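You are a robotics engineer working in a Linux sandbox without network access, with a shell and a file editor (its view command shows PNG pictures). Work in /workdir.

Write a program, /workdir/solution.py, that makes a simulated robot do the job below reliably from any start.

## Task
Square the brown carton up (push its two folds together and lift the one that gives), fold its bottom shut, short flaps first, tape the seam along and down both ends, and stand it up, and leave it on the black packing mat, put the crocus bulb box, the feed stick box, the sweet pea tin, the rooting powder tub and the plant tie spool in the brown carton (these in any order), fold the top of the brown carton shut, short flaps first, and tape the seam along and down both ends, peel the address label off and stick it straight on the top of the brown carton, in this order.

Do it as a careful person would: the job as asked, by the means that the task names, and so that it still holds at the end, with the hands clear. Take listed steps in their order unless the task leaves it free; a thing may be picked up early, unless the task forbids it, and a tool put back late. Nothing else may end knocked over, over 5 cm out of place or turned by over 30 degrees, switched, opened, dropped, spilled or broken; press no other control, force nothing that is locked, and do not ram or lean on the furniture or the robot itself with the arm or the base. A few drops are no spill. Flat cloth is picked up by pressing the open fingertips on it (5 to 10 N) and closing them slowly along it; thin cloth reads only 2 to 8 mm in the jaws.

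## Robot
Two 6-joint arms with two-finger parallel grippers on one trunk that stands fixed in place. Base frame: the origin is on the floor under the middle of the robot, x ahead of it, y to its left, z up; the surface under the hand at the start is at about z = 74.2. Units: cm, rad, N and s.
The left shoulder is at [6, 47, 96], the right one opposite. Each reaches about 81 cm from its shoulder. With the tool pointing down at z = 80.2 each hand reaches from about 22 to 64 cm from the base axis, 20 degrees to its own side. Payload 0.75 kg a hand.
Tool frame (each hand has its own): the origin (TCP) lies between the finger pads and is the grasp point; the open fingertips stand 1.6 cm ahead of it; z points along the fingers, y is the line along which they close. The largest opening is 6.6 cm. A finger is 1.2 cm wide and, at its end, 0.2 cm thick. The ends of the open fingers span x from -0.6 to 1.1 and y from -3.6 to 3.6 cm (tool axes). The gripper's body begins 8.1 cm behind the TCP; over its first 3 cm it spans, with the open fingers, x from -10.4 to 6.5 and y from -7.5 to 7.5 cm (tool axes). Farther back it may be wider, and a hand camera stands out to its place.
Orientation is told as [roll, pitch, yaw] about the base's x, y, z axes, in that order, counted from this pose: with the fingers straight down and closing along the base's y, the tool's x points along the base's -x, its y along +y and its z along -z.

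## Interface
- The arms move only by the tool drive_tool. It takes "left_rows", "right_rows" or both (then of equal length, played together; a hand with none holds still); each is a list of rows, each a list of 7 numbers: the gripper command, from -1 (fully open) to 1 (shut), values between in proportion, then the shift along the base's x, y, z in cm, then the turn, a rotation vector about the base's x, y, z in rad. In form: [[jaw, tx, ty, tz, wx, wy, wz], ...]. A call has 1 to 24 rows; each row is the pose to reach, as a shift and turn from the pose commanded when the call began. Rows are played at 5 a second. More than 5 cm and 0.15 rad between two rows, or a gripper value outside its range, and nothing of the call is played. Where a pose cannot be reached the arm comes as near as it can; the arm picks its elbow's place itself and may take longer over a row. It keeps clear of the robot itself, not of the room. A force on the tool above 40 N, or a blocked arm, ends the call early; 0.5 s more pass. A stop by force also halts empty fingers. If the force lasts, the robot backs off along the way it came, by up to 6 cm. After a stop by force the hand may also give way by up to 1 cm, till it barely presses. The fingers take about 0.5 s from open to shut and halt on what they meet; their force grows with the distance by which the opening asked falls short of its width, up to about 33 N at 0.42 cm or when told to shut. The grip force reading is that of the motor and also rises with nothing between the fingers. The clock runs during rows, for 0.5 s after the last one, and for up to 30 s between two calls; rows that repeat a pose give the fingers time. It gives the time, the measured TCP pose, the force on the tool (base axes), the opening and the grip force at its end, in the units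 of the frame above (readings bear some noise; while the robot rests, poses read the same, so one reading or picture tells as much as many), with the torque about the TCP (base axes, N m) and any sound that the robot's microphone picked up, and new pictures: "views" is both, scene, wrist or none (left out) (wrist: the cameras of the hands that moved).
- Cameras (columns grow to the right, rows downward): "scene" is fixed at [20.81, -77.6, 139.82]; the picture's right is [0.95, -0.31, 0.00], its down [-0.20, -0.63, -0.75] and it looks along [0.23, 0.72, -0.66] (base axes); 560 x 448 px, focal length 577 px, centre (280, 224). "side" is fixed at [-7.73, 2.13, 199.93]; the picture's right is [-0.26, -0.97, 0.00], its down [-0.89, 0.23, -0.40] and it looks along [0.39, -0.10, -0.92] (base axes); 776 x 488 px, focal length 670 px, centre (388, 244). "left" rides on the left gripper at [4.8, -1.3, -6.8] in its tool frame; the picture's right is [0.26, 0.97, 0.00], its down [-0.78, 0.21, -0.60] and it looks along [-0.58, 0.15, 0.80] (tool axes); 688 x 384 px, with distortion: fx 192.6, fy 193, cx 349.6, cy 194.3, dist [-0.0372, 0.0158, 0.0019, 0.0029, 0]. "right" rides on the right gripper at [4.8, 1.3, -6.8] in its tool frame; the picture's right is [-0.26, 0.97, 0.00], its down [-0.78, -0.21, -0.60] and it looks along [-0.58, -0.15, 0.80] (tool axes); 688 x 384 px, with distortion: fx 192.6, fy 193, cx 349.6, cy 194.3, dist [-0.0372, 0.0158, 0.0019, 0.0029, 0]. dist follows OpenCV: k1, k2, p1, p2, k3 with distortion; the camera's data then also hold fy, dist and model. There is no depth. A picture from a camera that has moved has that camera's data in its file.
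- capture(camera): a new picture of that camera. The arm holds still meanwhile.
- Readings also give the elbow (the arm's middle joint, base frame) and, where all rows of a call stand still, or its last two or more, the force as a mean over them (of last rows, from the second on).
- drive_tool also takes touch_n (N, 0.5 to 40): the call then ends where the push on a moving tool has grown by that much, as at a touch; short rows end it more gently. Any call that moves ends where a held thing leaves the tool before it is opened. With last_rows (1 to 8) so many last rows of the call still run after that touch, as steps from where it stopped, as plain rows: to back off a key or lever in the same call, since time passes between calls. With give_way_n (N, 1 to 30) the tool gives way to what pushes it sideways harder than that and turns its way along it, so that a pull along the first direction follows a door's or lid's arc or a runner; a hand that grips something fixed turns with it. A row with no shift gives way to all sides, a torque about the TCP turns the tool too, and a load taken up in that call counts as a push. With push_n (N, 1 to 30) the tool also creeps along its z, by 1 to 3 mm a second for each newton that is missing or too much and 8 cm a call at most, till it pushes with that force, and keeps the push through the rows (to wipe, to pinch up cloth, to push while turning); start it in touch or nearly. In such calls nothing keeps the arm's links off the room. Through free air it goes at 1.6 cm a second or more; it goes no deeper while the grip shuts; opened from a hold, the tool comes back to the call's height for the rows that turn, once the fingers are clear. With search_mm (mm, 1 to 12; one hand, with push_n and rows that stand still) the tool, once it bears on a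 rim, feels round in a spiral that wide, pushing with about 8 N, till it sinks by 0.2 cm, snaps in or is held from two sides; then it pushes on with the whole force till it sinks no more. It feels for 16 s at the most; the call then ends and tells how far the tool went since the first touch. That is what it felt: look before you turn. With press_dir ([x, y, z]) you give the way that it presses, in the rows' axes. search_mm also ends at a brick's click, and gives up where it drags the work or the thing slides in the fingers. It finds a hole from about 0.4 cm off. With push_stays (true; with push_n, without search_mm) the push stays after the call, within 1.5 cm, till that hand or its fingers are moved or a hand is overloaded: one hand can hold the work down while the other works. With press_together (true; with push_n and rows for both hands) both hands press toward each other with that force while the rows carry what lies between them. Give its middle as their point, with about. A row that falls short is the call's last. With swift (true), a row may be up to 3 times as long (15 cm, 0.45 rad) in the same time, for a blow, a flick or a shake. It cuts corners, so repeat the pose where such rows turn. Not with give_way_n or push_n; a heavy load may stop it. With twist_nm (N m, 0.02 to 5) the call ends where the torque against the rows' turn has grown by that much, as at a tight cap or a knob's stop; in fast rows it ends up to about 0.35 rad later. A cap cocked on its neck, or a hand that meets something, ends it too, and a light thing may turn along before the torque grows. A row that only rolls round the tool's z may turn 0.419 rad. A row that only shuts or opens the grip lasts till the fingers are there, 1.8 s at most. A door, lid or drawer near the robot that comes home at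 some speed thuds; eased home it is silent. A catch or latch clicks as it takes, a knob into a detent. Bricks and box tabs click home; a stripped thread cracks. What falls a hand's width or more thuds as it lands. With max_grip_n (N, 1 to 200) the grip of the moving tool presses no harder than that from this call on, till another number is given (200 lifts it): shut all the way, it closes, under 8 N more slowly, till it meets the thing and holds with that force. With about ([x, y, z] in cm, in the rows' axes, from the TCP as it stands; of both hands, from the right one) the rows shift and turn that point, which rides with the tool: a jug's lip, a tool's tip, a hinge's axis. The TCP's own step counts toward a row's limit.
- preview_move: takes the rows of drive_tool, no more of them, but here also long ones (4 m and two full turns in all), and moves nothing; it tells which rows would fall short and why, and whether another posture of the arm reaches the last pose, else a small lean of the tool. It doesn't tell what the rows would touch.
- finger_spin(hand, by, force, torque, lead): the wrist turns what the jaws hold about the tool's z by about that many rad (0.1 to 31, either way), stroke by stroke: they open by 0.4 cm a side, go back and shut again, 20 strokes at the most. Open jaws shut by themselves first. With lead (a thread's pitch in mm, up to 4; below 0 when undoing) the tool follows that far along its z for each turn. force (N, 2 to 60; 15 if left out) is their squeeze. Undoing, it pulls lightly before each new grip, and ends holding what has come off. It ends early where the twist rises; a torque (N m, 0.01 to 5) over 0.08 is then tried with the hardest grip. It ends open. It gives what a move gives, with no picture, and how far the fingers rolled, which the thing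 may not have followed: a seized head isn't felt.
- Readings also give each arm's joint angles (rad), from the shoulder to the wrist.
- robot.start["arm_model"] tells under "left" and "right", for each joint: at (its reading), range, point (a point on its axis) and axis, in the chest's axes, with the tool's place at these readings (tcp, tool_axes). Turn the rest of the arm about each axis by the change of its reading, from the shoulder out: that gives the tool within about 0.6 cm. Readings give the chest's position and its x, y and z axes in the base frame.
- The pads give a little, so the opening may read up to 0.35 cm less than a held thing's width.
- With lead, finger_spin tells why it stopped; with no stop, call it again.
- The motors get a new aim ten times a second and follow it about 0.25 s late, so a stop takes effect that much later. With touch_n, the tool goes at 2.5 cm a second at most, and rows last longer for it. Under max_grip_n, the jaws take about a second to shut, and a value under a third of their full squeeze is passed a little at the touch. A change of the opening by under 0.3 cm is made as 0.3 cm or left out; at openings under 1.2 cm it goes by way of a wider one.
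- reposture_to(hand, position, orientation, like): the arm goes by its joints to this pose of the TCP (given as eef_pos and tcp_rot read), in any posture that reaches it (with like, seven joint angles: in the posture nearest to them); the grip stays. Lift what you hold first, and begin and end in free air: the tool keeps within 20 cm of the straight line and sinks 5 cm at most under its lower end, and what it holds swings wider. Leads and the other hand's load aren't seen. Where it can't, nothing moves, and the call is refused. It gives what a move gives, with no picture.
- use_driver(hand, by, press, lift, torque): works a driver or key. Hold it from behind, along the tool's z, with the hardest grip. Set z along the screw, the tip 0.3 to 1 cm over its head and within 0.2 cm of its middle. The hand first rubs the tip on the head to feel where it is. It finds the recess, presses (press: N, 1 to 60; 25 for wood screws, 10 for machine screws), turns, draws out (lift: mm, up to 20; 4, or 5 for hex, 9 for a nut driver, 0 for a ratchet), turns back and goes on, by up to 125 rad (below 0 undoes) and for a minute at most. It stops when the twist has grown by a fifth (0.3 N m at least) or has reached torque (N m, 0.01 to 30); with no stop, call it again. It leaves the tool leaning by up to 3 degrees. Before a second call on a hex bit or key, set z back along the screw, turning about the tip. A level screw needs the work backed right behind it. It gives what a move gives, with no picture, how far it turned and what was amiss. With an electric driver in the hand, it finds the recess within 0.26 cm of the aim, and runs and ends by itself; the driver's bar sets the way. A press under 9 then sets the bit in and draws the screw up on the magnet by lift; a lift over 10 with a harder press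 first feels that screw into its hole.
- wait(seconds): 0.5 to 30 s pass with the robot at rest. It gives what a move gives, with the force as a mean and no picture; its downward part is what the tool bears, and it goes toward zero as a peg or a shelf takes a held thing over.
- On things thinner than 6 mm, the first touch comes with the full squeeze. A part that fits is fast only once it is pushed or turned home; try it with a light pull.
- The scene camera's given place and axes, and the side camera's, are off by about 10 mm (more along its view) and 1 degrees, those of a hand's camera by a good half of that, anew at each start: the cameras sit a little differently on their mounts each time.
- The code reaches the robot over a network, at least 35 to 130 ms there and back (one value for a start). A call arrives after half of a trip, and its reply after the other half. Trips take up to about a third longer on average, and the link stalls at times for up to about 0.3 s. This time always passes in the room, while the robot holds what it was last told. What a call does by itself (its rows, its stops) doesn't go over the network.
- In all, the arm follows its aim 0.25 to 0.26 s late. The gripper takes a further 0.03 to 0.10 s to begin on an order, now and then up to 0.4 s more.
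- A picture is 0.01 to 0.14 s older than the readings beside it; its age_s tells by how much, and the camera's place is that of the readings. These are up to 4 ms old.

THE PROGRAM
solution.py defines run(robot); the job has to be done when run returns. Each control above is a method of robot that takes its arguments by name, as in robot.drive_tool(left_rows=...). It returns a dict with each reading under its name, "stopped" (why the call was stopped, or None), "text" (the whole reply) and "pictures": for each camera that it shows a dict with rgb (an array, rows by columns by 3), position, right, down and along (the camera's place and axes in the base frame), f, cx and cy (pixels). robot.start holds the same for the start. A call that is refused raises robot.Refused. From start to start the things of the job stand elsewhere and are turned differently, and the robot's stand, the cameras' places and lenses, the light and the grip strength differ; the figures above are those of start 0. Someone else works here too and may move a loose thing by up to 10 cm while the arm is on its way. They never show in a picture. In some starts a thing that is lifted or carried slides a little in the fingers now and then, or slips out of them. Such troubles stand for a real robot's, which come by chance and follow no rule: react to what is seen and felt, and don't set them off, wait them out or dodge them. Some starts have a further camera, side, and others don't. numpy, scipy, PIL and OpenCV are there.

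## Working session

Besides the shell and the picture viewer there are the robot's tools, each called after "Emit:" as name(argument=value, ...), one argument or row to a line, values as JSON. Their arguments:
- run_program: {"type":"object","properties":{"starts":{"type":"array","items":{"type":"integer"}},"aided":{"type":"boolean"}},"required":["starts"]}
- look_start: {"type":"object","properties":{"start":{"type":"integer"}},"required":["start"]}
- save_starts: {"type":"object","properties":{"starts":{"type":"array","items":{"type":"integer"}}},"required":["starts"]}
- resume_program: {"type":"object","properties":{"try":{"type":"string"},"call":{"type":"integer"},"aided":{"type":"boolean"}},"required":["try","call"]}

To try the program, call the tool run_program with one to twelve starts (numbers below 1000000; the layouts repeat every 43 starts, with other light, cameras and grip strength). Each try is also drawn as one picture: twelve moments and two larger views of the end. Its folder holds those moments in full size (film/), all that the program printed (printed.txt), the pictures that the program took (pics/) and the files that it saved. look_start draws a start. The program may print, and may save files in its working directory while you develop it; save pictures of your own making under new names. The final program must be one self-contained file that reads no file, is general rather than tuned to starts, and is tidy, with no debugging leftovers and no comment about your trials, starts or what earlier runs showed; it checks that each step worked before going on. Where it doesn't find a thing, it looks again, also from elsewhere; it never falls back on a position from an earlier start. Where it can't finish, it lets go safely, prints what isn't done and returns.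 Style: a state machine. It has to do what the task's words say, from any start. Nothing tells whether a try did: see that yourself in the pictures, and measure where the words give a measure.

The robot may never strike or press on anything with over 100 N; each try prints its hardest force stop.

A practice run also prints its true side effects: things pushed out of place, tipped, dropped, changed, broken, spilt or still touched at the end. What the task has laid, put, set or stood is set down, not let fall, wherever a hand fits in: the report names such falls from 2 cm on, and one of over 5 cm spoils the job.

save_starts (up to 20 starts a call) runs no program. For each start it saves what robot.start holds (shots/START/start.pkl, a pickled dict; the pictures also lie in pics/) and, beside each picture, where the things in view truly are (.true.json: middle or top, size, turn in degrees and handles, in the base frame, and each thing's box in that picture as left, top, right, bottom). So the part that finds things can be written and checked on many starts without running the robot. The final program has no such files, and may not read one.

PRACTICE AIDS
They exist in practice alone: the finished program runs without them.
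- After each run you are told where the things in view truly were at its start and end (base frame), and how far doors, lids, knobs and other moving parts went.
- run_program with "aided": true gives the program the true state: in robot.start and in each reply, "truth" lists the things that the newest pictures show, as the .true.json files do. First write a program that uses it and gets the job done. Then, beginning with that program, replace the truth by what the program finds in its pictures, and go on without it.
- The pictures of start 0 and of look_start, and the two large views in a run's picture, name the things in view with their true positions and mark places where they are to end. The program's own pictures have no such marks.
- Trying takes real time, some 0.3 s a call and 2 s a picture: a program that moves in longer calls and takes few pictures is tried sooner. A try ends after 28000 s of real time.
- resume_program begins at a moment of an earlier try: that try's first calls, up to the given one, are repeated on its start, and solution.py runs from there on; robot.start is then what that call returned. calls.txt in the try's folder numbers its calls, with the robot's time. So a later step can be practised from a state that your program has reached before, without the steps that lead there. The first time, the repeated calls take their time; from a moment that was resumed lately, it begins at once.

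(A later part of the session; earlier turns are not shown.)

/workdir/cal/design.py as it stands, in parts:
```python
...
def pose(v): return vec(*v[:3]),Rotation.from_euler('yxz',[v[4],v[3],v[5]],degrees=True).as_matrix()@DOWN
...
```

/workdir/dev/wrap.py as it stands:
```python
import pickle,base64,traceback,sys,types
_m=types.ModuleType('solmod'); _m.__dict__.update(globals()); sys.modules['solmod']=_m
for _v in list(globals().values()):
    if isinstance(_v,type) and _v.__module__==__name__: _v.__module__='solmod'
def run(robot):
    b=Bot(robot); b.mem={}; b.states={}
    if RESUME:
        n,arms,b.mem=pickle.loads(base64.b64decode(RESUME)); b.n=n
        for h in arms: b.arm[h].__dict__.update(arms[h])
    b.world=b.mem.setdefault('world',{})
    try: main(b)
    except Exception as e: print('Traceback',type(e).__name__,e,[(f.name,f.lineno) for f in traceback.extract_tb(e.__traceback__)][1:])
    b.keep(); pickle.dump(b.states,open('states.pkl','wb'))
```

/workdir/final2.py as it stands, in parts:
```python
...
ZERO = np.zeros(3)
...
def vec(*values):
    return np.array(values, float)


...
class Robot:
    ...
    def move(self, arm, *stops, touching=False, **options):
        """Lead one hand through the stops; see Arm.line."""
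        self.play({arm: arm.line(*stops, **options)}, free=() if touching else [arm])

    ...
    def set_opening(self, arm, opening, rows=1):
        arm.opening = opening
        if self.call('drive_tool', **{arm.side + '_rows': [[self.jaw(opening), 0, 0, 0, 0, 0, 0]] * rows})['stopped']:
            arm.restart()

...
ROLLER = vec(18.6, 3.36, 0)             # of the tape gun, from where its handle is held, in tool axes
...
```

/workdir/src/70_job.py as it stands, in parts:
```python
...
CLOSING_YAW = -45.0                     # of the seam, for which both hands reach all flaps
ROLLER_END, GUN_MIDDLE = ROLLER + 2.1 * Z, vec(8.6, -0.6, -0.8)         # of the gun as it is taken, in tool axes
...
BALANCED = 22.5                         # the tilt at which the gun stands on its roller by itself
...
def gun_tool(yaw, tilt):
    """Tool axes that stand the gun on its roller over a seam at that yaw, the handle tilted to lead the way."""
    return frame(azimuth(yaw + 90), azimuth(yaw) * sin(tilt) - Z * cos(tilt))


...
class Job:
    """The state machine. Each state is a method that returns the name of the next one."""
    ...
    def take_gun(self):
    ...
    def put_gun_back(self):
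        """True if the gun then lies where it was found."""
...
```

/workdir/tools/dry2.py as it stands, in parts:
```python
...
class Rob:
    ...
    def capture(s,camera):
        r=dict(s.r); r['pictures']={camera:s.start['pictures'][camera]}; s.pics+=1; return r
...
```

View /workdir/tmp/a.png

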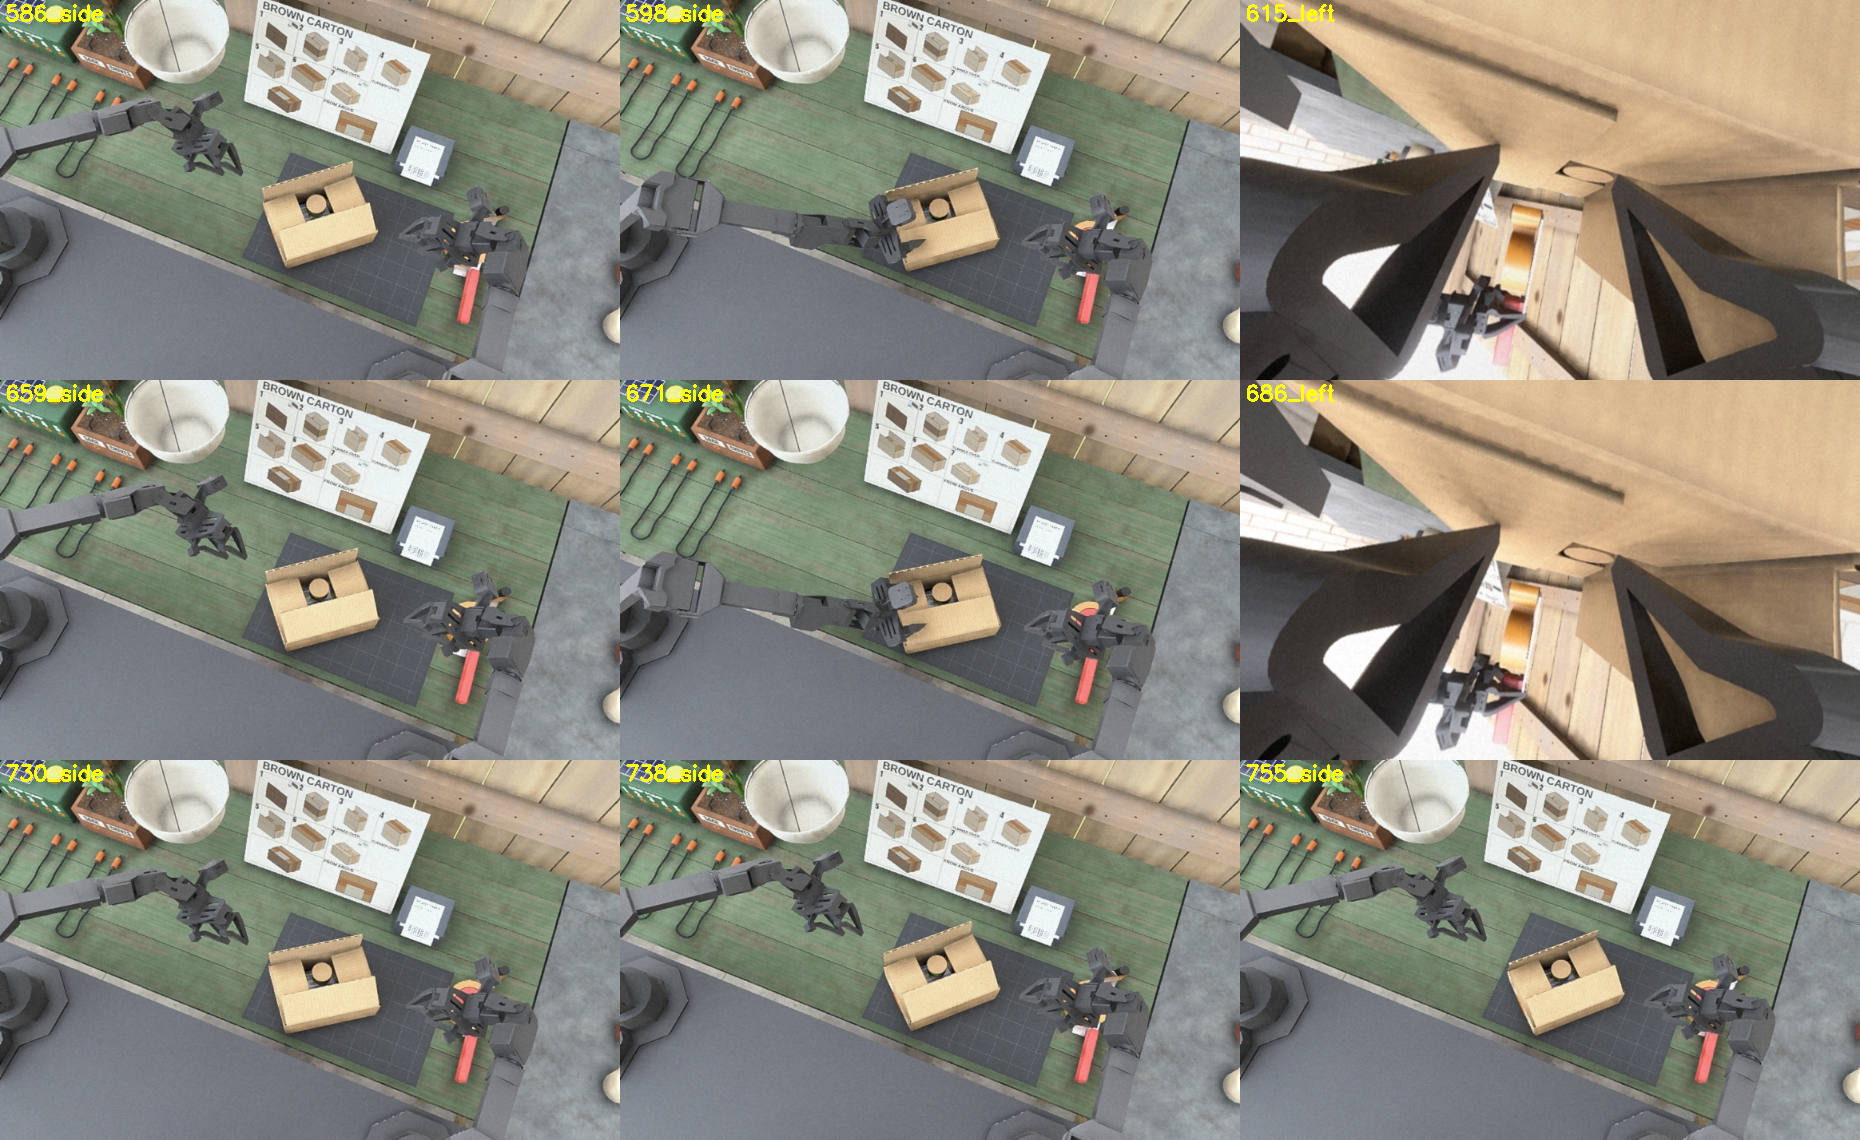

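```bash
cd /workdir; sed -n 1,64p dev2/wrap.py | cut -c1-260; sed -n 92,140p dev2/wrap.py | cut -c1-220; cat tmp/two.py; sed -n 168,228p src/60_things.py
```

```text
# ======== development wrapper
import pickle,base64,traceback,sys,types,zlib,time
np.set_printoptions(suppress=True,linewidth=220,precision=1)
_m=types.ModuleType('solmod'); sys.modules['solmod']=_m
TIMES=[]
class Link:
    def __init__(s,r,n=0):
        s.r=r; s.n=n; s.start=dict(r.start); s.Refused=r.Refused; s.truth=r.start.get('truth') or []; s.clock=r.start['clock']; s.last=r.start; s.known={}
        if not SIDE and 'pictures' in s.start: s.start['pictures']={k:v for k,v in s.start['pictures'].items() if k!='side'}
    def __getattr__(s,name):
        if name.startswith('__'): raise AttributeError(name)
        def f(**kw):
            t0=time.time(); c0=s.clock
            try: rep=getattr(s.r,name)(**kw)
            finally: TIMES.append((s.n+1,name,round(c0,1),round(time.time()-t0,1)))
            s.n+=1; s.clock=rep.get('clock',s.clock)
            if 'left_eef_pos' in rep: s.last=rep
            s.truth=rep.get('truth') or s.truth
            watch(s)
            if rep.get('stopped'): print('  #%d STOP'%s.n,str(rep['stopped'])[:110])
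            for k in rep:
                if 'out of reach' in k: print('  #%d REACH'%s.n,k[:5],str(rep[k])[:150])
            if rep.get('heard'): print('  #%d heard'%s.n,str(rep['heard']).replace('rip, ','r')[:80])
            return rep
        return f
    def __reduce__(s): return (int,())
MOVERS=('centre_flat_carton','press_folds','bend_over','stand_on_top','turn_over','swing_round','slide_over')
def watch(s):
    fs=[f.name for f in traceback.extract_stack()[2:-2]]; fs=[f for f in fs if hasattr(Job,f) or f in ('travel','settle','set_opening')]; fs=[f for f in fs if f!='step']
    held=JOB.in_hand[1].name if 'JOB' in globals() and JOB.in_hand else '?'
    for t in s.truth:
        n=t['name']
        if 'centre' not in t or 'carton ' in n: continue
        p=vec(*t['centre'],t.get('yaw',0),t.get('tilt',0)); q=s.known.get(n)
        if q is None: s.known[n]=p; continue
        d=p-q; d[3]=wrap(d[3])
        if norm(d[:3])>0.9 or abs(d[3])>6 or abs(d[4])>8:
            s.known[n]=p
            inside=hasattr(JOB.carton,'rim') and n!='brown carton' and norm(p[:2]-JOB.carton.pose[:2])<9 and 'set_down' not in fs
            if held in n or inside or (n=='brown carton' and any(f in MOVERS for f in fs) and 'travel' not in fs) or ('label' in n and 'put_label_on' in fs): continue
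            print('  #%d MOVED'%s.n,n,'by',d,'in','>'.join(fs[-3:]))
def T(name):
    for t in LINK.truth:
        if t['name']==name: return t
def carton_truth():
    o=[]
    for t in LINK.truth:
        n=t['name']
        if n=='brown carton': o.append('_%s y%.0f t%.0f'%(vec(*t['centre']),t['yaw'],t['tilt']))
        elif 'now' in t and (not FLAPS or 'wall' in n or FLAPS in n): o.append('%s%d'%(''.join(w[0] for w in n.split()[2:]),t['now']))
    return ' '.join(sorted(o))
def dbg(tag='',*cams):
    for c in cams: LINK.capture(camera=c)
    if QUIET: return
    print('#%d'%LINK.n,tag,*['%s%s F%s w%.1f'%(a.side[0],a.at-a.wanted,np.round(LINK.last[a.side+'_contact_force']).astype(int),a.width) for a in JOB.robot.arms if a.side[0] in ARMS],carton_truth())
def good_dbg(tag,arm,thing,*cams):
    if QUIET>1: return
    for c in cams[:0 if QUIET else 9]: LINK.capture(camera=c)
    t=T(thing.name); c=JOB.carton; s=''
    if t:
        d=vec(*t['centre'])-arm.at; s='rel%s z%.1f yaw%.0f tilt%.0f'%(d,t['centre'][2],t['yaw'],t['tilt'])
        if hasattr(c,'rim'): k=vec(*t['centre'])-c.at(); s+=' sn%s'%vec(k@c.e,k@c.n)
    print('#%d'%LINK.n,tag,arm.side[0],arm.at-arm.wanted,'w%.2f'%arm.width,s)
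    cv2.imwrite(name,np.hstack(ims))
_track=Thing.track
def track(s,views,guess=None,spread=1.0,**k):
    g=vec(*(s.pose if guess is None else guess)); _r=s.refine; Q=[]
    def refine(*a,**kw): Q.append(_r(*a,**kw)); return Q[-1]
    s.refine=refine
    try: ok=_track(s,views,guess,spread,**k)
    finally: del s.refine
    if STATE!='survey':
        p,q=Q[-1]; print('#%d see %s'%(LINK.n,s.name),p,'q%.1f'%q,'moved %.1f'%norm((p-g)[:2]),(true_carton(s) if hasattr(s,'rim') else '')+carton_truth() if s.name=='carton' else T(s.name) and (T(s.name)['centre'],T(s.n
        overlay(views,s.shapes(p[None]),'fit%03d_%s.png'%(LINK.n,s.name.split()[0]))
        if DUMP:
            for v in views: v.colours=None
            pickle.dump((views,s,g,p,LINK.truth),open('fit%03d.pkl'%LINK.n,'wb'))
    return ok
Thing.track=track
_m.__dict__.update(globals())
for _v in list(globals().values()):
    if isinstance(_v,type) and _v.__module__==__name__: _v.__module__='solmod'
def key_of(rep): return tuple(np.round([rep['clock'],*rep['left_eef_pos'],*rep['right_eef_pos']],1))
def run(robot):
    global LINK,JOB,STATE
    stdout=sys.stdout; sys.stdout=open('log.txt','w',buffering=1)
    states={}; LINK=Link(robot); STATE='survey'; t0=time.time()
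    if robot.start['clock']>0.5:
        key=min(RESUME,key=lambda k:sum(abs(a-b)*w for a,b,w in zip(k,key_of(robot.start),[0.1]+[1]*6)))
        assert abs(key[0]-robot.start['clock'])<15,'wrong call'
        LINK.n,STATE,JOB=pickle.loads(zlib.decompress(base64.b64decode(RESUME[key]))); JOB.robot.link=LINK; vars(JOB).setdefault('spare_strips',3); vars(JOB).setdefault('label_is_off',False); JOB.eyes.fixed=[n for n in J
    else: JOB=Job(LINK)
    try:
        while True:
            states[LINK.n]=(STATE,key_of(dict(LINK.last,clock=LINK.clock)),base64.b64encode(zlib.compress(pickle.dumps((LINK.n,STATE,JOB)))).decode())
            if STATE=='done' or (STATE==STOP and len(states)>1) or len(states)>COUNT: break
            print('== #%d t%.0f r%.0f'%(LINK.n,LINK.clock,time.time()-t0),STATE)
            STATE=globals()[STATE](JOB) if STATE.startswith('x_') else JOB.step(STATE) if hasattr(JOB,'step') else getattr(JOB,STATE)()
    except Exception as e: print('Traceback',type(e).__name__,e,[(f.name,f.lineno) for f in traceback.extract_tb(e.__traceback__)][1:])
    print('end #%d t%.0f real %.0f'%(LINK.n,LINK.clock,time.time()-t0)); pickle.dump(states,open('states.pkl','wb')); pickle.dump((t0,time.time(),TIMES),open('times.pkl','wb'))
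    sys.stdout.close(); sys.stdout=stdout
    print(time.strftime('%H:%M:%S',time.gmtime(t0)),*[l[:150] for l in open('log.txt') if not l.startswith(('#','==','  #'))],sep=' ',end='')
TRIES=2
class Carton(Thing):
    """The carton as it stands. Its pose also has its skew and how far its four upper flaps lean in.

    Its own axes are e along the seam, n across it, and z; the flaps are those at +e, -e, +n and -n.
    """

    def __init__(self, rim, pose):
        super().__init__('carton', (2 * HALF_LENGTH, 2 * HALF_WIDTH, rim - TABLE_Z), [(CARD, None)], least=0.5)
        self.rim, self.pose, self.flaps_seen = rim, vec(*pose), None

    def take(self, pose):
        """Outlines tell the flaps' angles only roughly, so these are kept apart."""
        self.pose[:4], self.flaps_seen = pose[:4], pose[4:]

    @property
    def e(self):
        return azimuth(self.pose[2])

    @property
    def n(self):
        return azimuth(self.pose[2] + 90)

    @property
    def flaps(self):
        return self.pose[4:]

    @property
    def slack(self):
        return (3, 3, *np.where(self.flaps == 90, 0, 10))

    def at(self, s=0.0, n=0.0, up=0.0):
        """A point told from the middle of the rim."""
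        return vec(*self.pose[:2], self.rim + up) + s * self.e + n * self.n

    def shapes(self, poses):
        body = block((-HALF_LENGTH, HALF_LENGTH), (-HALF_WIDTH, HALF_WIDTH), (MAT_Z + 0.1, self.rim))
        faces = list(np.repeat(body[:4 if self.rim == UPTURNED_RIM else 5, None], len(poses), 1))
        for angle, out, far, half, up in zip(poses[:, 4:].T, (X, -X, Y, -Y), (11.25, 11.25, 7.75, 7.75),
                                             (7.15, 7.15, 10.65, 10.65), (0, 0, 0.35, 0.35)):
            ends = out * far + (self.rim + up) * Z + np.outer([1, -1, -1, 1], np.cross(Z, out)) * half
            rise = np.outer(cos(angle), Z) - np.outer(sin(angle), out)
            faces.append(ends + rise[:, None] * vec(0, 0, FLAP, FLAP)[:, None])
        faces = np.stack(faces, 1)
        faces[..., 0] += faces[..., 1] * sin(poses[:, 3, None, None])
        return [posed(faces, poses)]

    def tape_reach(self, views, end):
        """How far the tape, which is warmer in colour than the card, goes down an end wall, by each view that shows it."""
        top, across = self.at(end * HALF_LENGTH), azimuth(self.pose[2] + 90 - self.pose[3])
        points = np.array([top + aside * across - down * Z for aside in (0, -5.5, 5.5) for down in np.arange(1.2, 5.1, 0.2)])
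        for view in views:
            colours, seen = view.sample(view.rgb + 5.0, points)
            if seen.all() and end * unit(view.place - top) @ self.e > 0.25:
                warmth = np.log(colours[:, 0] / colours[:, 2]).reshape(3, -1)
                yield 1.1 + 0.2 * np.cumprod(warmth[0] > np.median(warmth[1:]) + 0.25).sum()

    def solid(self):
        flaps = [Solid(face.mean(0), (norm(face[1] - face[0]), 1.5, FLAP), frame(face[2] - face[1], face[1] - face[0]))
                 for face in self.shapes(self.pose[None])[0][0, -4:]]
        return Solids([super().solid()] + flaps)
```

```bash
cd /workdir; cat > tmp/two.py <<'EOF'


_step=Job.step
def step(self,state):
    global TRIES
    TRIES=3 if state=='seal' else 8
    return _step(self,state)
Job.step=step
_fl=Job.fold_long_flaps
def fold_long_flaps(self):
    print('#fold from',self.carton.pose); _fl(self); print('#fold to',self.carton.pose)
Job.fold_long_flaps=fold_long_flaps
EOF
./mk SIDE=1 QUIET=1 STOP=slide_over tmp/two.py
```

```text
(no output)
```

Emit:
run_program(
  starts=[148,146,150,151],
  aided=true,
)

```text
start 148: the program ran to its end; ended at 1081 s after 620 calls; force stops 0; side effects: none; picture: runs/210_start148/film.png
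truly, at the start (base frame, cm): brown carton middle [38.5, -14.5, 74.4], turned -90.0 degrees; black packing mat top [38.5, -22.0, 74.2], turned 90.0 degrees; crocus bulb box middle [38.4, 2.7, 76.1], turned -5.0 degrees; brown carton inside top [34.0, -14.5, 82.0], turned -90.0 degrees; feed stick box middle [41.9, 13.3, 75.2], turned 29.0 degrees; sweet pea tin middle [54.9, 10.0, 75.1], turned -132.0 degrees; rooting powder tub middle [58.0, -13.9, 76.0], turned 23.0 degrees; plant tie spool middle [49.9, 1.5, 76.1], turned -15.0 degrees; address label middle [61.5, -32.0, 81.5], turned -90.0 degrees; brown carton back wall middle [38.5, -29.5, 75.3], turned to 178.0 degrees (shut 90.0, open 0.0); brown carton back bottom flap middle [29.6, -29.5, 75.3], turned to 0.0 degrees (shut 90.0, open 0.0); brown carton front bottom flap middle [29.6, -14.5, 74.4], turned to 0.0 degrees (shut 90.0, open 0.0); brown carton left wall middle [38.5, -11.0, 75.0], turned to 2.0 degrees (shut 90.0, open 0.0); brown carton left bottom flap middle [30.0, -11.0, 75.0], turned to 0.0 degrees (shut 90.0, open 0.0); brown carton right wall middle [38.5, -33.0, 74.6], turned to 2.0 degrees (shut 90.0, open 0.0); brown carton right bottom flap middle [30.0, -33.0, 74.6], turned to -0.0 degrees (shut 90.0, open 0.0)
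truly, at the end (base frame, cm): brown carton middle [30.5, -20.3, 79.4], turned 129.0 degrees; address label middle [61.5, -32.0, 81.5], turned -90.0 degrees; brown carton right top flap middle [31.8, -9.4, 84.0], turned to 92.0 degrees (shut 90.0, open 0.0); brown carton left top flap middle [40.8, -21.1, 83.8], turned to 94.8 degrees (shut 90.0, open 0.0); brown carton front top flap middle [33.5, -17.9, 84.5], turned to 90.3 degrees (shut 90.0, open 0.0); brown carton right wall middle [29.3, -6.6, 79.4], turned to 87.4 degrees (shut 90.0, open 0.0); brown carton back top flap middle [39.1, -12.6, 84.5], turned to 90.4 degrees (shut 90.0, open 0.0); brown carton left wall middle [43.3, -24.0, 79.4], turned to 87.4 degrees (shut 90.0, open 0.0); brown carton back wall middle [42.1, -10.2, 79.4], turned to 92.6 degrees (shut 90.0, open 0.0); red tape gun middle [42.8, -51.1, 76.9], turned 3.0 degrees; hanging planter middle [57.0, 26.0, 121.1], turned 90.0 degrees; label feeder middle [64.1, -32.0, 77.7], turned -90.0 degrees; leaflet middle [72.9, -3.0, 87.3], turned -90.0 degrees
truly, parts that move: brown carton back wall turns from 90 (shut) to 0 (open) degrees: 178 at the start, 45 to 178 on the way, 92.6 at the end; brown carton back bottom flap turns from 90 (shut) to 0 (open) degrees: 0 at the start, -4.2 to 90.4 on the way, 90 at the end; brown carton front bottom flap turns from 90 (shut) to 0 (open) degrees: 0 at the start, 0 to 90.4 on the way, 90.3 at the end; brown carton left wall turns from 90 (shut) to 0 (open) degrees: 2 at the start, 2 to 135 on the way, 87.4 at the end; brown carton left bottom flap turns from 90 (shut) to 0 (open) degrees: 0 at the start, 0 to 158.2 on the way, 89.7 at the end; brown carton right wall turns from 90 (shut) to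 0 (open) degrees: 2 at the start, 2 to 135 on the way, 87.4 at the end; brown carton right bottom flap turns from 90 (shut) to 0 (open) degrees: -0 at the start, -0 to 157 on the way, 89.7 at the end; brown carton front top flap turns from 90 (shut) to 0 (open) degrees: 0 at the start, -68.6 to 90.5 on the way, 90.3 at the end
19:40:52 seal: a long flap seems to have sprung up
 end #620 t1080 real 714

start 146: the program ran to its end; ended at 518 s after 294 calls; force stops 0; side effects: none; picture: runs/210_start146/film.png
truly, at the start (base frame, cm): brown carton middle [43.5, -14.5, 74.4], turned -90.0 degrees; black packing mat top [43.5, -22.0, 74.2], turned 90.0 degrees; crocus bulb box middle [36.0, 7.0, 76.0], turned -87.0 degrees; brown carton inside top [39.0, -14.5, 82.0], turned -90.0 degrees; feed stick box middle [44.6, 16.6, 75.2], turned 74.0 degrees; sweet pea tin middle [60.1, 10.6, 75.1], turned 23.0 degrees; rooting powder tub middle [37.4, 16.3, 76.0], turned 176.0 degrees; plant tie spool middle [48.0, 5.6, 76.0], turned 43.0 degrees; address label middle [66.5, -32.0, 81.5], turned -90.0 degrees; hanging planter middle [62.0, 26.0, 121.1], turned 90.0 degrees; brown carton left bottom flap middle [35.0, -11.0, 75.0], turned to 0.0 degrees (shut 90.0, open 0.0); brown carton front bottom flap middle [34.6, -14.5, 74.4], turned to 0.0 degrees (shut 90.0, open 0.0); brown carton back bottom flap middle [34.6, -29.5, 75.3], turned to 0.0 degrees (shut 90.0, open 0.0); brown carton left wall middle [43.5, -11.0, 75.0], turned to 2.0 degrees (shut 90.0, open 0.0); brown carton back wall middle [43.5, -29.5, 75.3], turned to 178.0 degrees (shut 90.0, open 0.0); brown carton left top flap middle [52.0, -11.0, 75.0], turned to 0.0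 degrees (shut 90.0, open 0.0)
truly, at the end (base frame, cm): brown carton middle [43.2, -7.4, 86.8], turned 137.0 degrees; black packing mat top [43.5, -22.0, 74.2], turned 90.0 degrees; crocus bulb box middle [45.7, 30.2, 76.0], turned -23.0 degrees; brown carton inside top [38.0, -13.0, 91.3], turned 137.0 degrees; feed stick box middle [44.6, 16.6, 75.2], turned 74.0 degrees; sweet pea tin middle [60.1, 10.6, 75.1], turned 23.0 degrees; rooting powder tub middle [37.2, 24.2, 76.0], turned -176.0 degrees; plant tie spool middle [48.0, 5.6, 76.0], turned 43.0 degrees; address label middle [66.5, -32.0, 81.5], turned -90.0 degrees; brown carton back bottom flap middle [34.4, -15.9, 94.2], turned to 53.4 degrees (shut 90.0, open 0.0); brown carton back wall middle [32.3, -18.2, 86.8], turned to 92.6 degrees (shut 90.0, open 0.0); brown carton left bottom flap middle [43.3, -17.7, 91.2], turned to 94.4 degrees (shut 90.0, open 0.0); red tape gun middle [51.0, -50.3, 76.9], turned 5.0 degrees; brown carton left wall middle [45.9, -20.4, 86.8], turned to 87.4 degrees (shut 90.0, open 0.0); hanging planter middle [62.0, 26.0, 121.1], turned 90.0 degrees; brown carton back top flap middle [32.3, -18.1, 78.0], turned to 1.4 degrees (shut 90.0, open 0.0)
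truly, parts that move: brown carton left bottom flap turns from 90 (shut) to 0 (open) degrees: 0 at the start, 0 to 158.8 on the way, 94.4 at the end; brown carton front bottom flap turns from 90 (shut) to 0 (open) degrees: 0 at the start, 0 to 90.4 on the way, 53.3 at the end; brown carton back bottom flap turns from 90 (shut) to 0 (open) degrees: 0 at the start, -1.5 to 90.5 on the way, 53.4 at the end; brown carton left wall turns from 90 (shut) to 0 (open) degrees: 2 at the start, 2 to 135 on the way, 87.4 at the end; brown carton back wall turns from 90 (shut) to 0 (open) degrees: 178 at the start, 45 to 178 on the way, 92.6 at the end; brown carton left top flap turns from 90 (shut) to 0 (open) degrees: 0 at the start, 0 to 0 on the way, 0 at the end; brown carton back top flap turns from 90 (shut) to 0 (open) degrees: 0 at the start, -2 to 2.9 on the way, 1.4 at the end; brown carton front top flap turns from 90 (shut) to 0 (open) degrees: 0 at the start, 0 to 1.8 on the way, 1.4 at the end
19:40:52 seal: the tape gun sits askew in the hand
 seal: the tape gun sits askew in the hand
 seal: the tape gun has slid in the hand
 Traceback Failed it did not work in 3 tries [('step', 2259), ('step', 2243)]
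 end #294 t518 real 375

start 150: the program ran to its end; ended at 1116 s after 623 calls; force stops 0; side effects: none; picture: runs/210_start150/film.png
truly, at the start (base frame, cm): brown carton middle [38.5, 0.5, 74.4], turned -90.0 degrees; black packing mat top [38.5, -7.0, 74.2], turned 90.0 degrees; crocus bulb box middle [33.4, 27.2, 76.0], turned -89.0 degrees; brown carton inside top [34.0, 0.5, 82.0], turned -90.0 degrees; feed stick box middle [42.5, 24.8, 75.2], turned -70.0 degrees; sweet pea tin middle [54.4, 19.2, 75.1], turned -37.0 degrees; rooting powder tub middle [56.6, 27.4, 76.0], turned -85.0 degrees; plant tie spool middle [56.5, 3.4, 76.0], turned 29.0 degrees; address label middle [61.5, -17.0, 81.5], turned -90.0 degrees; brown carton back bottom flap middle [29.6, -14.5, 75.3], turned to 0.0 degrees (shut 90.0, open 0.0); brown carton back wall middle [38.5, -14.5, 75.3], turned to 178.0 degrees (shut 90.0, open 0.0); brown carton left wall middle [38.5, 4.0, 75.0], turned to 2.0 degrees (shut 90.0, open 0.0); brown carton front bottom flap middle [29.6, 0.5, 74.4], turned to 0.0 degrees (shut 90.0, open 0.0); brown carton left bottom flap middle [30.0, 4.0, 75.0], turned to 0.0 degrees (shut 90.0, open 0.0); hanging planter middle [57.0, 41.0, 121.1], turned 90.0 degrees; brown carton back top flap middle [47.4, -14.5, 75.3], turned to 0.0 degrees (shut 90.0, open 0.0)
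truly, at the end (base frame, cm): brown carton middle [32.1, -15.3, 79.4], turned 129.0 degrees; address label middle [61.5, -17.0, 81.5], turned -90.0 degrees; hanging planter middle [57.0, 41.0, 121.1], turned 90.0 degrees; red tape gun middle [43.0, -35.4, 76.9], turned 5.0 degrees; cream windowsill pot middle [41.0, -74.0, 79.0], turned -75.0 degrees; brown carton front top flap middle [34.4, -13.4, 86.8], turned to 53.3 degrees (shut 90.0, open 0.0); brown carton left top flap middle [42.3, -16.1, 83.8], turned to 94.7 degrees (shut 90.0, open 0.0); brown carton left wall middle [44.9, -19.0, 79.4], turned to 87.4 degrees (shut 90.0, open 0.0); tube plug middle [49.6, 64.4, 74.7], turned -90.0 degrees; terracotta windowsill pot middle [55.0, -74.0, 79.0], turned -75.0 degrees
truly, parts that move: brown carton back bottom flap turns from 90 (shut) to 0 (open) degrees: 0 at the start, -1.6 to 90.5 on the way, 90 at the end; brown carton back wall turns from 90 (shut) to 0 (open) degrees: 178 at the start, 45 to 178 on the way, 92.6 at the end; brown carton left wall turns from 90 (shut) to 0 (open) degrees: 2 at the start, 2 to 135 on the way, 87.4 at the end; brown carton front bottom flap turns from 90 (shut) to 0 (open) degrees: 0 at the start, 0 to 90.5 on the way, 90 at the end; brown carton left bottom flap turns from 90 (shut) to 0 (open) degrees: 0 at the start, 0 to 160.8 on the way, 89.7 at the end; brown carton back top flap turns from 90 (shut) to 0 (open) degrees: 0 at the start, -75 to 90.5 on the way, 53.3 at the end; brown carton left top flap turns from 90 (shut) to 0 (open) degrees: 0 at the start, -0.1 to 158.9 on the way, 94.7 at the end; brown carton right bottom flap turns from 90 (shut) to 0 (open) degrees: -0 at the start, -0 to 157.6 on the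 way, 89.7 at the end
19:40:52 pack: the sweet pea tin has moved
 seal: the tape gun sits askew in the hand
 seal: the tape gun sits askew in the hand
 seal: the tape gun sits askew in the hand
 Traceback Failed it did not work in 3 tries [('step', 2259), ('step', 2243)]
 end #623 t1116 real 744

start 151: the program ran to its end; ended at 1120 s after 633 calls; force stops 1, the hardest at 49 N; side effects: none; picture: runs/210_start151/film.png
truly, at the start (base frame, cm): brown carton middle [39.0, -18.5, 74.4], turned -77.0 degrees; black packing mat top [43.5, -22.0, 74.2], turned 90.0 degrees; crocus bulb box middle [35.1, 5.3, 76.1], turned 107.0 degrees; brown carton inside top [34.7, -19.5, 82.0], turned -77.0 degrees; feed stick box middle [43.7, 9.3, 75.2], turned 100.0 degrees; sweet pea tin middle [41.7, 21.9, 75.1], turned -169.0 degrees; rooting powder tub middle [55.5, 11.0, 76.0], turned -141.0 degrees; plant tie spool middle [63.8, 11.4, 76.0], turned -11.0 degrees; address label middle [68.7, -32.5, 81.5], turned -97.0 degrees; brown carton back bottom flap middle [33.8, -35.1, 75.3], turned to 0.0 degrees (shut 90.0, open 0.0); brown carton back wall middle [42.5, -33.1, 75.3], turned to 178.0 degrees (shut 90.0, open 0.0); brown carton front bottom flap middle [30.4, -20.5, 74.4], turned to 0.0 degrees (shut 90.0, open 0.0); brown carton left bottom flap middle [30.0, -17.0, 75.0], turned to 0.0 degrees (shut 90.0, open 0.0); brown carton left wall middle [38.2, -15.1, 75.0], turned to 2.0 degrees (shut 90.0, open 0.0); brown carton back top flap middle [51.1, -31.0, 75.3], turned to 0.0 degrees (shut 90.0, open 0.0); brown carton front top flap middle [47.7, -16.4, 74.4], turned to 0.0 degrees (shut 90.0, open 0.0)
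truly, at the end (base frame, cm): brown carton middle [34.0, -17.4, 79.4], turned 131.0 degrees; black packing mat top [43.5, -22.0, 74.2], turned 90.0 degrees; address label middle [68.7, -32.5, 81.5], turned -97.0 degrees; brown carton left top flap middle [44.3, -17.8, 83.7], turned to 95.5 degrees (shut 90.0, open 0.0); brown carton right top flap middle [34.9, -6.4, 83.8], turned to 94.2 degrees (shut 90.0, open 0.0); brown carton front top flap middle [36.9, -14.9, 84.5], turned to 90.3 degrees (shut 90.0, open 0.0); brown carton right wall middle [32.3, -3.6, 79.4], turned to 87.4 degrees (shut 90.0, open 0.0); brown carton back top flap middle [42.3, -9.3, 84.5], turned to 90.4 degrees (shut 90.0, open 0.0); brown carton left wall middle [46.9, -20.5, 79.4], turned to 87.4 degrees (shut 90.0, open 0.0); brown carton back wall middle [45.2, -6.8, 79.4], turned to 92.6 degrees (shut 90.0, open 0.0); hanging planter middle [62.0, 26.0, 121.1], turned 90.0 degrees; red tape gun middle [49.7, -51.9, 76.9], turned -7.0 degrees; label feeder middle [71.3, -32.8, 77.7], turned -97.0 degrees
truly, parts that move: brown carton back bottom flap turns from 90 (shut) to 0 (open) degrees: 0 at the start, -2 to 90.5 on the way, 90 at the end; brown carton back wall turns from 90 (shut) to 0 (open) degrees: 178 at the start, 45 to 178 on the way, 92.6 at the end; brown carton front bottom flap turns from 90 (shut) to 0 (open) degrees: 0 at the start, 0 to 90.4 on the way, 90.1 at the end; brown carton left bottom flap turns from 90 (shut) to 0 (open) degrees: 0 at the start, 0 to 159.4 on the way, 89.7 at the end; brown carton left wall turns from 90 (shut) to 0 (open) degrees: 2 at the start, 2 to 135 on the way, 87.4 at the end; brown carton back top flap turns from 90 (shut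) to 0 (open) degrees: 0 at the start, -72.8 to 90.4 on the way, 90.4 at the end; brown carton front top flap turns from 90 (shut) to 0 (open) degrees: 0 at the start, -69 to 90.5 on the way, 90.3 at the end; brown carton left top flap turns from 90 (shut) to 0 (open) degrees: 0 at the start, -0.7 to 160.2 on the way, 95.5 at the end
19:40:52 pack: the feed stick box has moved
 pack: an arm was stopped (stopped in row 1 (left hand): the force on the tool passed its limit at 49 N (the readings are from after the stop); the com pack: the right arm cannot reach [32. 13. 78.]
 end #633 t1119 real 743
```

```bash
cd /workdir; for s in 148 146 150 151; do echo "=== $s"; grep -E "^#fold|right down| down | held | gun r| up l| gun l|^seal|STOP|REACH|see carton|stroke|MOVED" runs/210_start$s/log.txt | awk '/fold from/{f=1} f' | grep -vE "see carton" | sed -E 's/ (bbf|fbf|lbf|rbf|lw|rw|bw|ltf|rtf)-?[0-9]+//g' | cut -c1-190; done
```

```text
=== 148
#fold from [ 37.6 -15.  -45.8   1.9  90.   90.    0.    0. ]
  #162 MOVED brown carton by [-1.1 -0.1  0.   2.   0. ] in seal>fold_long_flaps>fold_long_flaps
#fold to [ 37.4 -15.2 -45.8   1.9  90.   90.   90.   90. ]
#stroke 1 4.9 0
#stroke -1 4.5 0
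  #491 STOP stopped in row 1 (right hand): the held thing left the tool; the commanded pose is now the measured one
#fold from [ 38.  -13.9 -48.7  -2.8  90.   90.  -40.  -40. ]
#fold to [ 37.4 -14.4 -48.7  -2.8  90.   90.   90.   90. ]
seal: a long flap seems to have sprung up
#fold from [ 37.3 -14.4 -48.8  -3.2  90.   90.  -13.6  20. ]
  #541 MOVED brown carton by [-1.1 -1.5 -0.2  1.   0. ] in seal>fold_long_flaps>fold_long_flaps
#fold to [ 36.4 -15.2 -48.8  -3.2  90.   90.   90.   90. ]
#stroke 1 4.3 0
#stroke -1 4.5 0
=== 146
#fold from [ 39.1 -12.7 -43.7   1.9  90.   90.    0.    0. ]
  #147 MOVED brown carton by [-0.9 -0.7  0.   1.   0. ] in seal>fold_long_flaps>fold_long_flaps
#fold to [ 38.6 -13.2 -43.7   1.9  90.   90.   90.   90. ]
seal: the tape gun sits askew in the hand
#fold from [ 38.4 -13.  -43.    1.2  90.   90.   20.   20. ]
#fold to [ 37.3 -14.2 -43.    1.2  90.   90.   90.   90. ]
seal: the tape gun sits askew in the hand
#fold from [ 38.2 -13.1 -42.4   1.7  90.   90.   20.   20. ]
#fold to [ 37.  -14.3 -42.4   1.7  90.   90.   90.   90. ]
seal: the tape gun has slid in the hand
=== 150
#fold from [ 37.1 -10.9 -44.7   1.8  90.   90.    0.    0. ]
#fold to [ 37.  -11.  -44.7   1.8  90.   90.   90.   90. ]
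#stroke 1 4.3 0
#stroke -1 4.5 0
  #317 MOVED sweet pea tin by [-4.8  3.3  0.   0.   0. ] in pick_up>hover_over>travel
  #319 MOVED sweet pea tin by [-1.   0.6  0.   0.   0. ] in free_hands>draw_back
  #461 STOP stopped in row 1 (right hand): the held thing left the tool; the commanded pose is now the measured one
#fold from [ 38.4  -9.6 -50.3  -2.5  90.   90.  -40.  -40. ]
#fold to [ 37.9 -10.  -50.3  -2.5  90.   90.   90.   90. ]
seal: the tape gun sits askew in the hand
#fold from [ 37.7 -10.1 -50.5  -3.4  90.   90.   20.   20. ]
#fold to [ 36.6 -11.1 -50.5  -3.4  90.   90.   90.   90. ]
seal: the tape gun sits askew in the hand
#fold from [ 37.7 -10.2 -50.6  -3.3  90.   90.   20.   20. ]
#fold to [ 36.7 -11.  -50.6  -3.3  90.   90.   90.   90. ]
seal: the tape gun sits askew in the hand
=== 151
#fold from [ 39.9 -12.  -44.6   1.6  90.   90.    0.    0. ]
#fold to [ 39.9 -12.  -44.6   1.6  90.   90.   90.   90. ]
#stroke 1 5.5 0
#stroke -1 4.5 0
  #276 MOVED feed stick box by [ 4.9 -3.9 -0.3  2.  -1. ] in pick_up>hover_over>travel
  #293 STOP stopped in row 1 (left hand): the force on the tool passed its limit at 49 N (the readings are from after the 
  #527 STOP stopped in row 1 (right hand): the held thing left the tool; the commanded pose is now the measured one
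  #540 STOP stopped in row 1 (right hand): the held thing left the tool; the commanded pose is now the measured one
#fold from [ 40.7 -11.3 -49.9  -2.6  90.   90.  -40.  -40. ]
  #551 MOVED brown carton by [-0.5 -1.  -0.3  3.   0. ] in seal>fold_long_flaps>fold_long_flaps
#fold to [ 40.  -11.8 -49.9  -2.6  90.   90.   90.   90. ]
#stroke 1 5.5 0
#stroke -1 4.5 0
```

```bash
cd /workdir; cat > tmp/guns.py <<'EOF'


def ih(tag):
    LINK.capture(camera='right') if tag=='b' else None; g=T('red tape gun'); R=JOB.right
    if not g: return print('#',tag,'-',end=' ')
    h=(vec(*g['handles'][0])-R.p)@R.tool; c=(vec(*g['centre'])-R.p)@R.tool; d=c-h
    print('#%s x%.1f z%.1f L%.1f'%(tag,h[0],h[2],np.degrees((d[2]-0.23)/9.35)),('dy%.1f off%s'%(d[1],(R.at-R.wanted)@R.tool) if tag in 'ow' else 'w%.2f'%R.width),end='\n' if tag=='UP' else ' ')
VARIANTS=[(2.8,0,1.2),(2.8,4,1.2),(3.2,4,1.2),(3.6,4,1.2),(3.2,0,1.2),(3.2,4,0.9)]
def regrip(self):
    robot, right = self.robot, self.right
    opening,extra,depth=VARIANTS[self.k]
    print('#V%d'%self.k,end=' '); ih('b')
    robot.set_opening(right, opening)
    ih('o')
    right.point, right.load = vec(ROLLER[0], 0, -0.8), (0.001, ZERO)
    tool = gun_tool(CLOSING_YAW, BALANCED)
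    low = max(0, (right.at - right.wanted) @ tool[:, 0] + 0.2)
    robot.move(right, *[(right.wanted + tool @ vec(along - low, 0, deeper*depth/1.2), tool) for along, deeper in
                        ((-0.6, 0.4), (0.6, 1), (-0.6, 1.4), (0.6, 1.3), *[(-0.7,1.2),(0.6,1.2)]*(extra//2), (0, 1.2))], step=0.7, touching=True)
    ih('w')
    robot.set_opening(right, 0, rows=2)
    right.point = ROLLER_END
Job.regrip=regrip
def x_guns(self):
    for self.k in range(len(VARIANTS)):
        try:
            self.take_gun(); ih('UP')
        except Failed as e: print('\n#fail',e)
        for _ in range(2):
            with suppress(Failed):
                if self.in_hand: self.put_gun_back()
    return 'done'
_sv=Job.survey
def survey(self):
    _sv(self); self.carton.pose[:2]=self.spot[:2]; return 'x_guns'
Job.survey=survey
EOF
./mk SIDE=1 QUIET=2 tmp/guns.py
```

```text
(no output)
```

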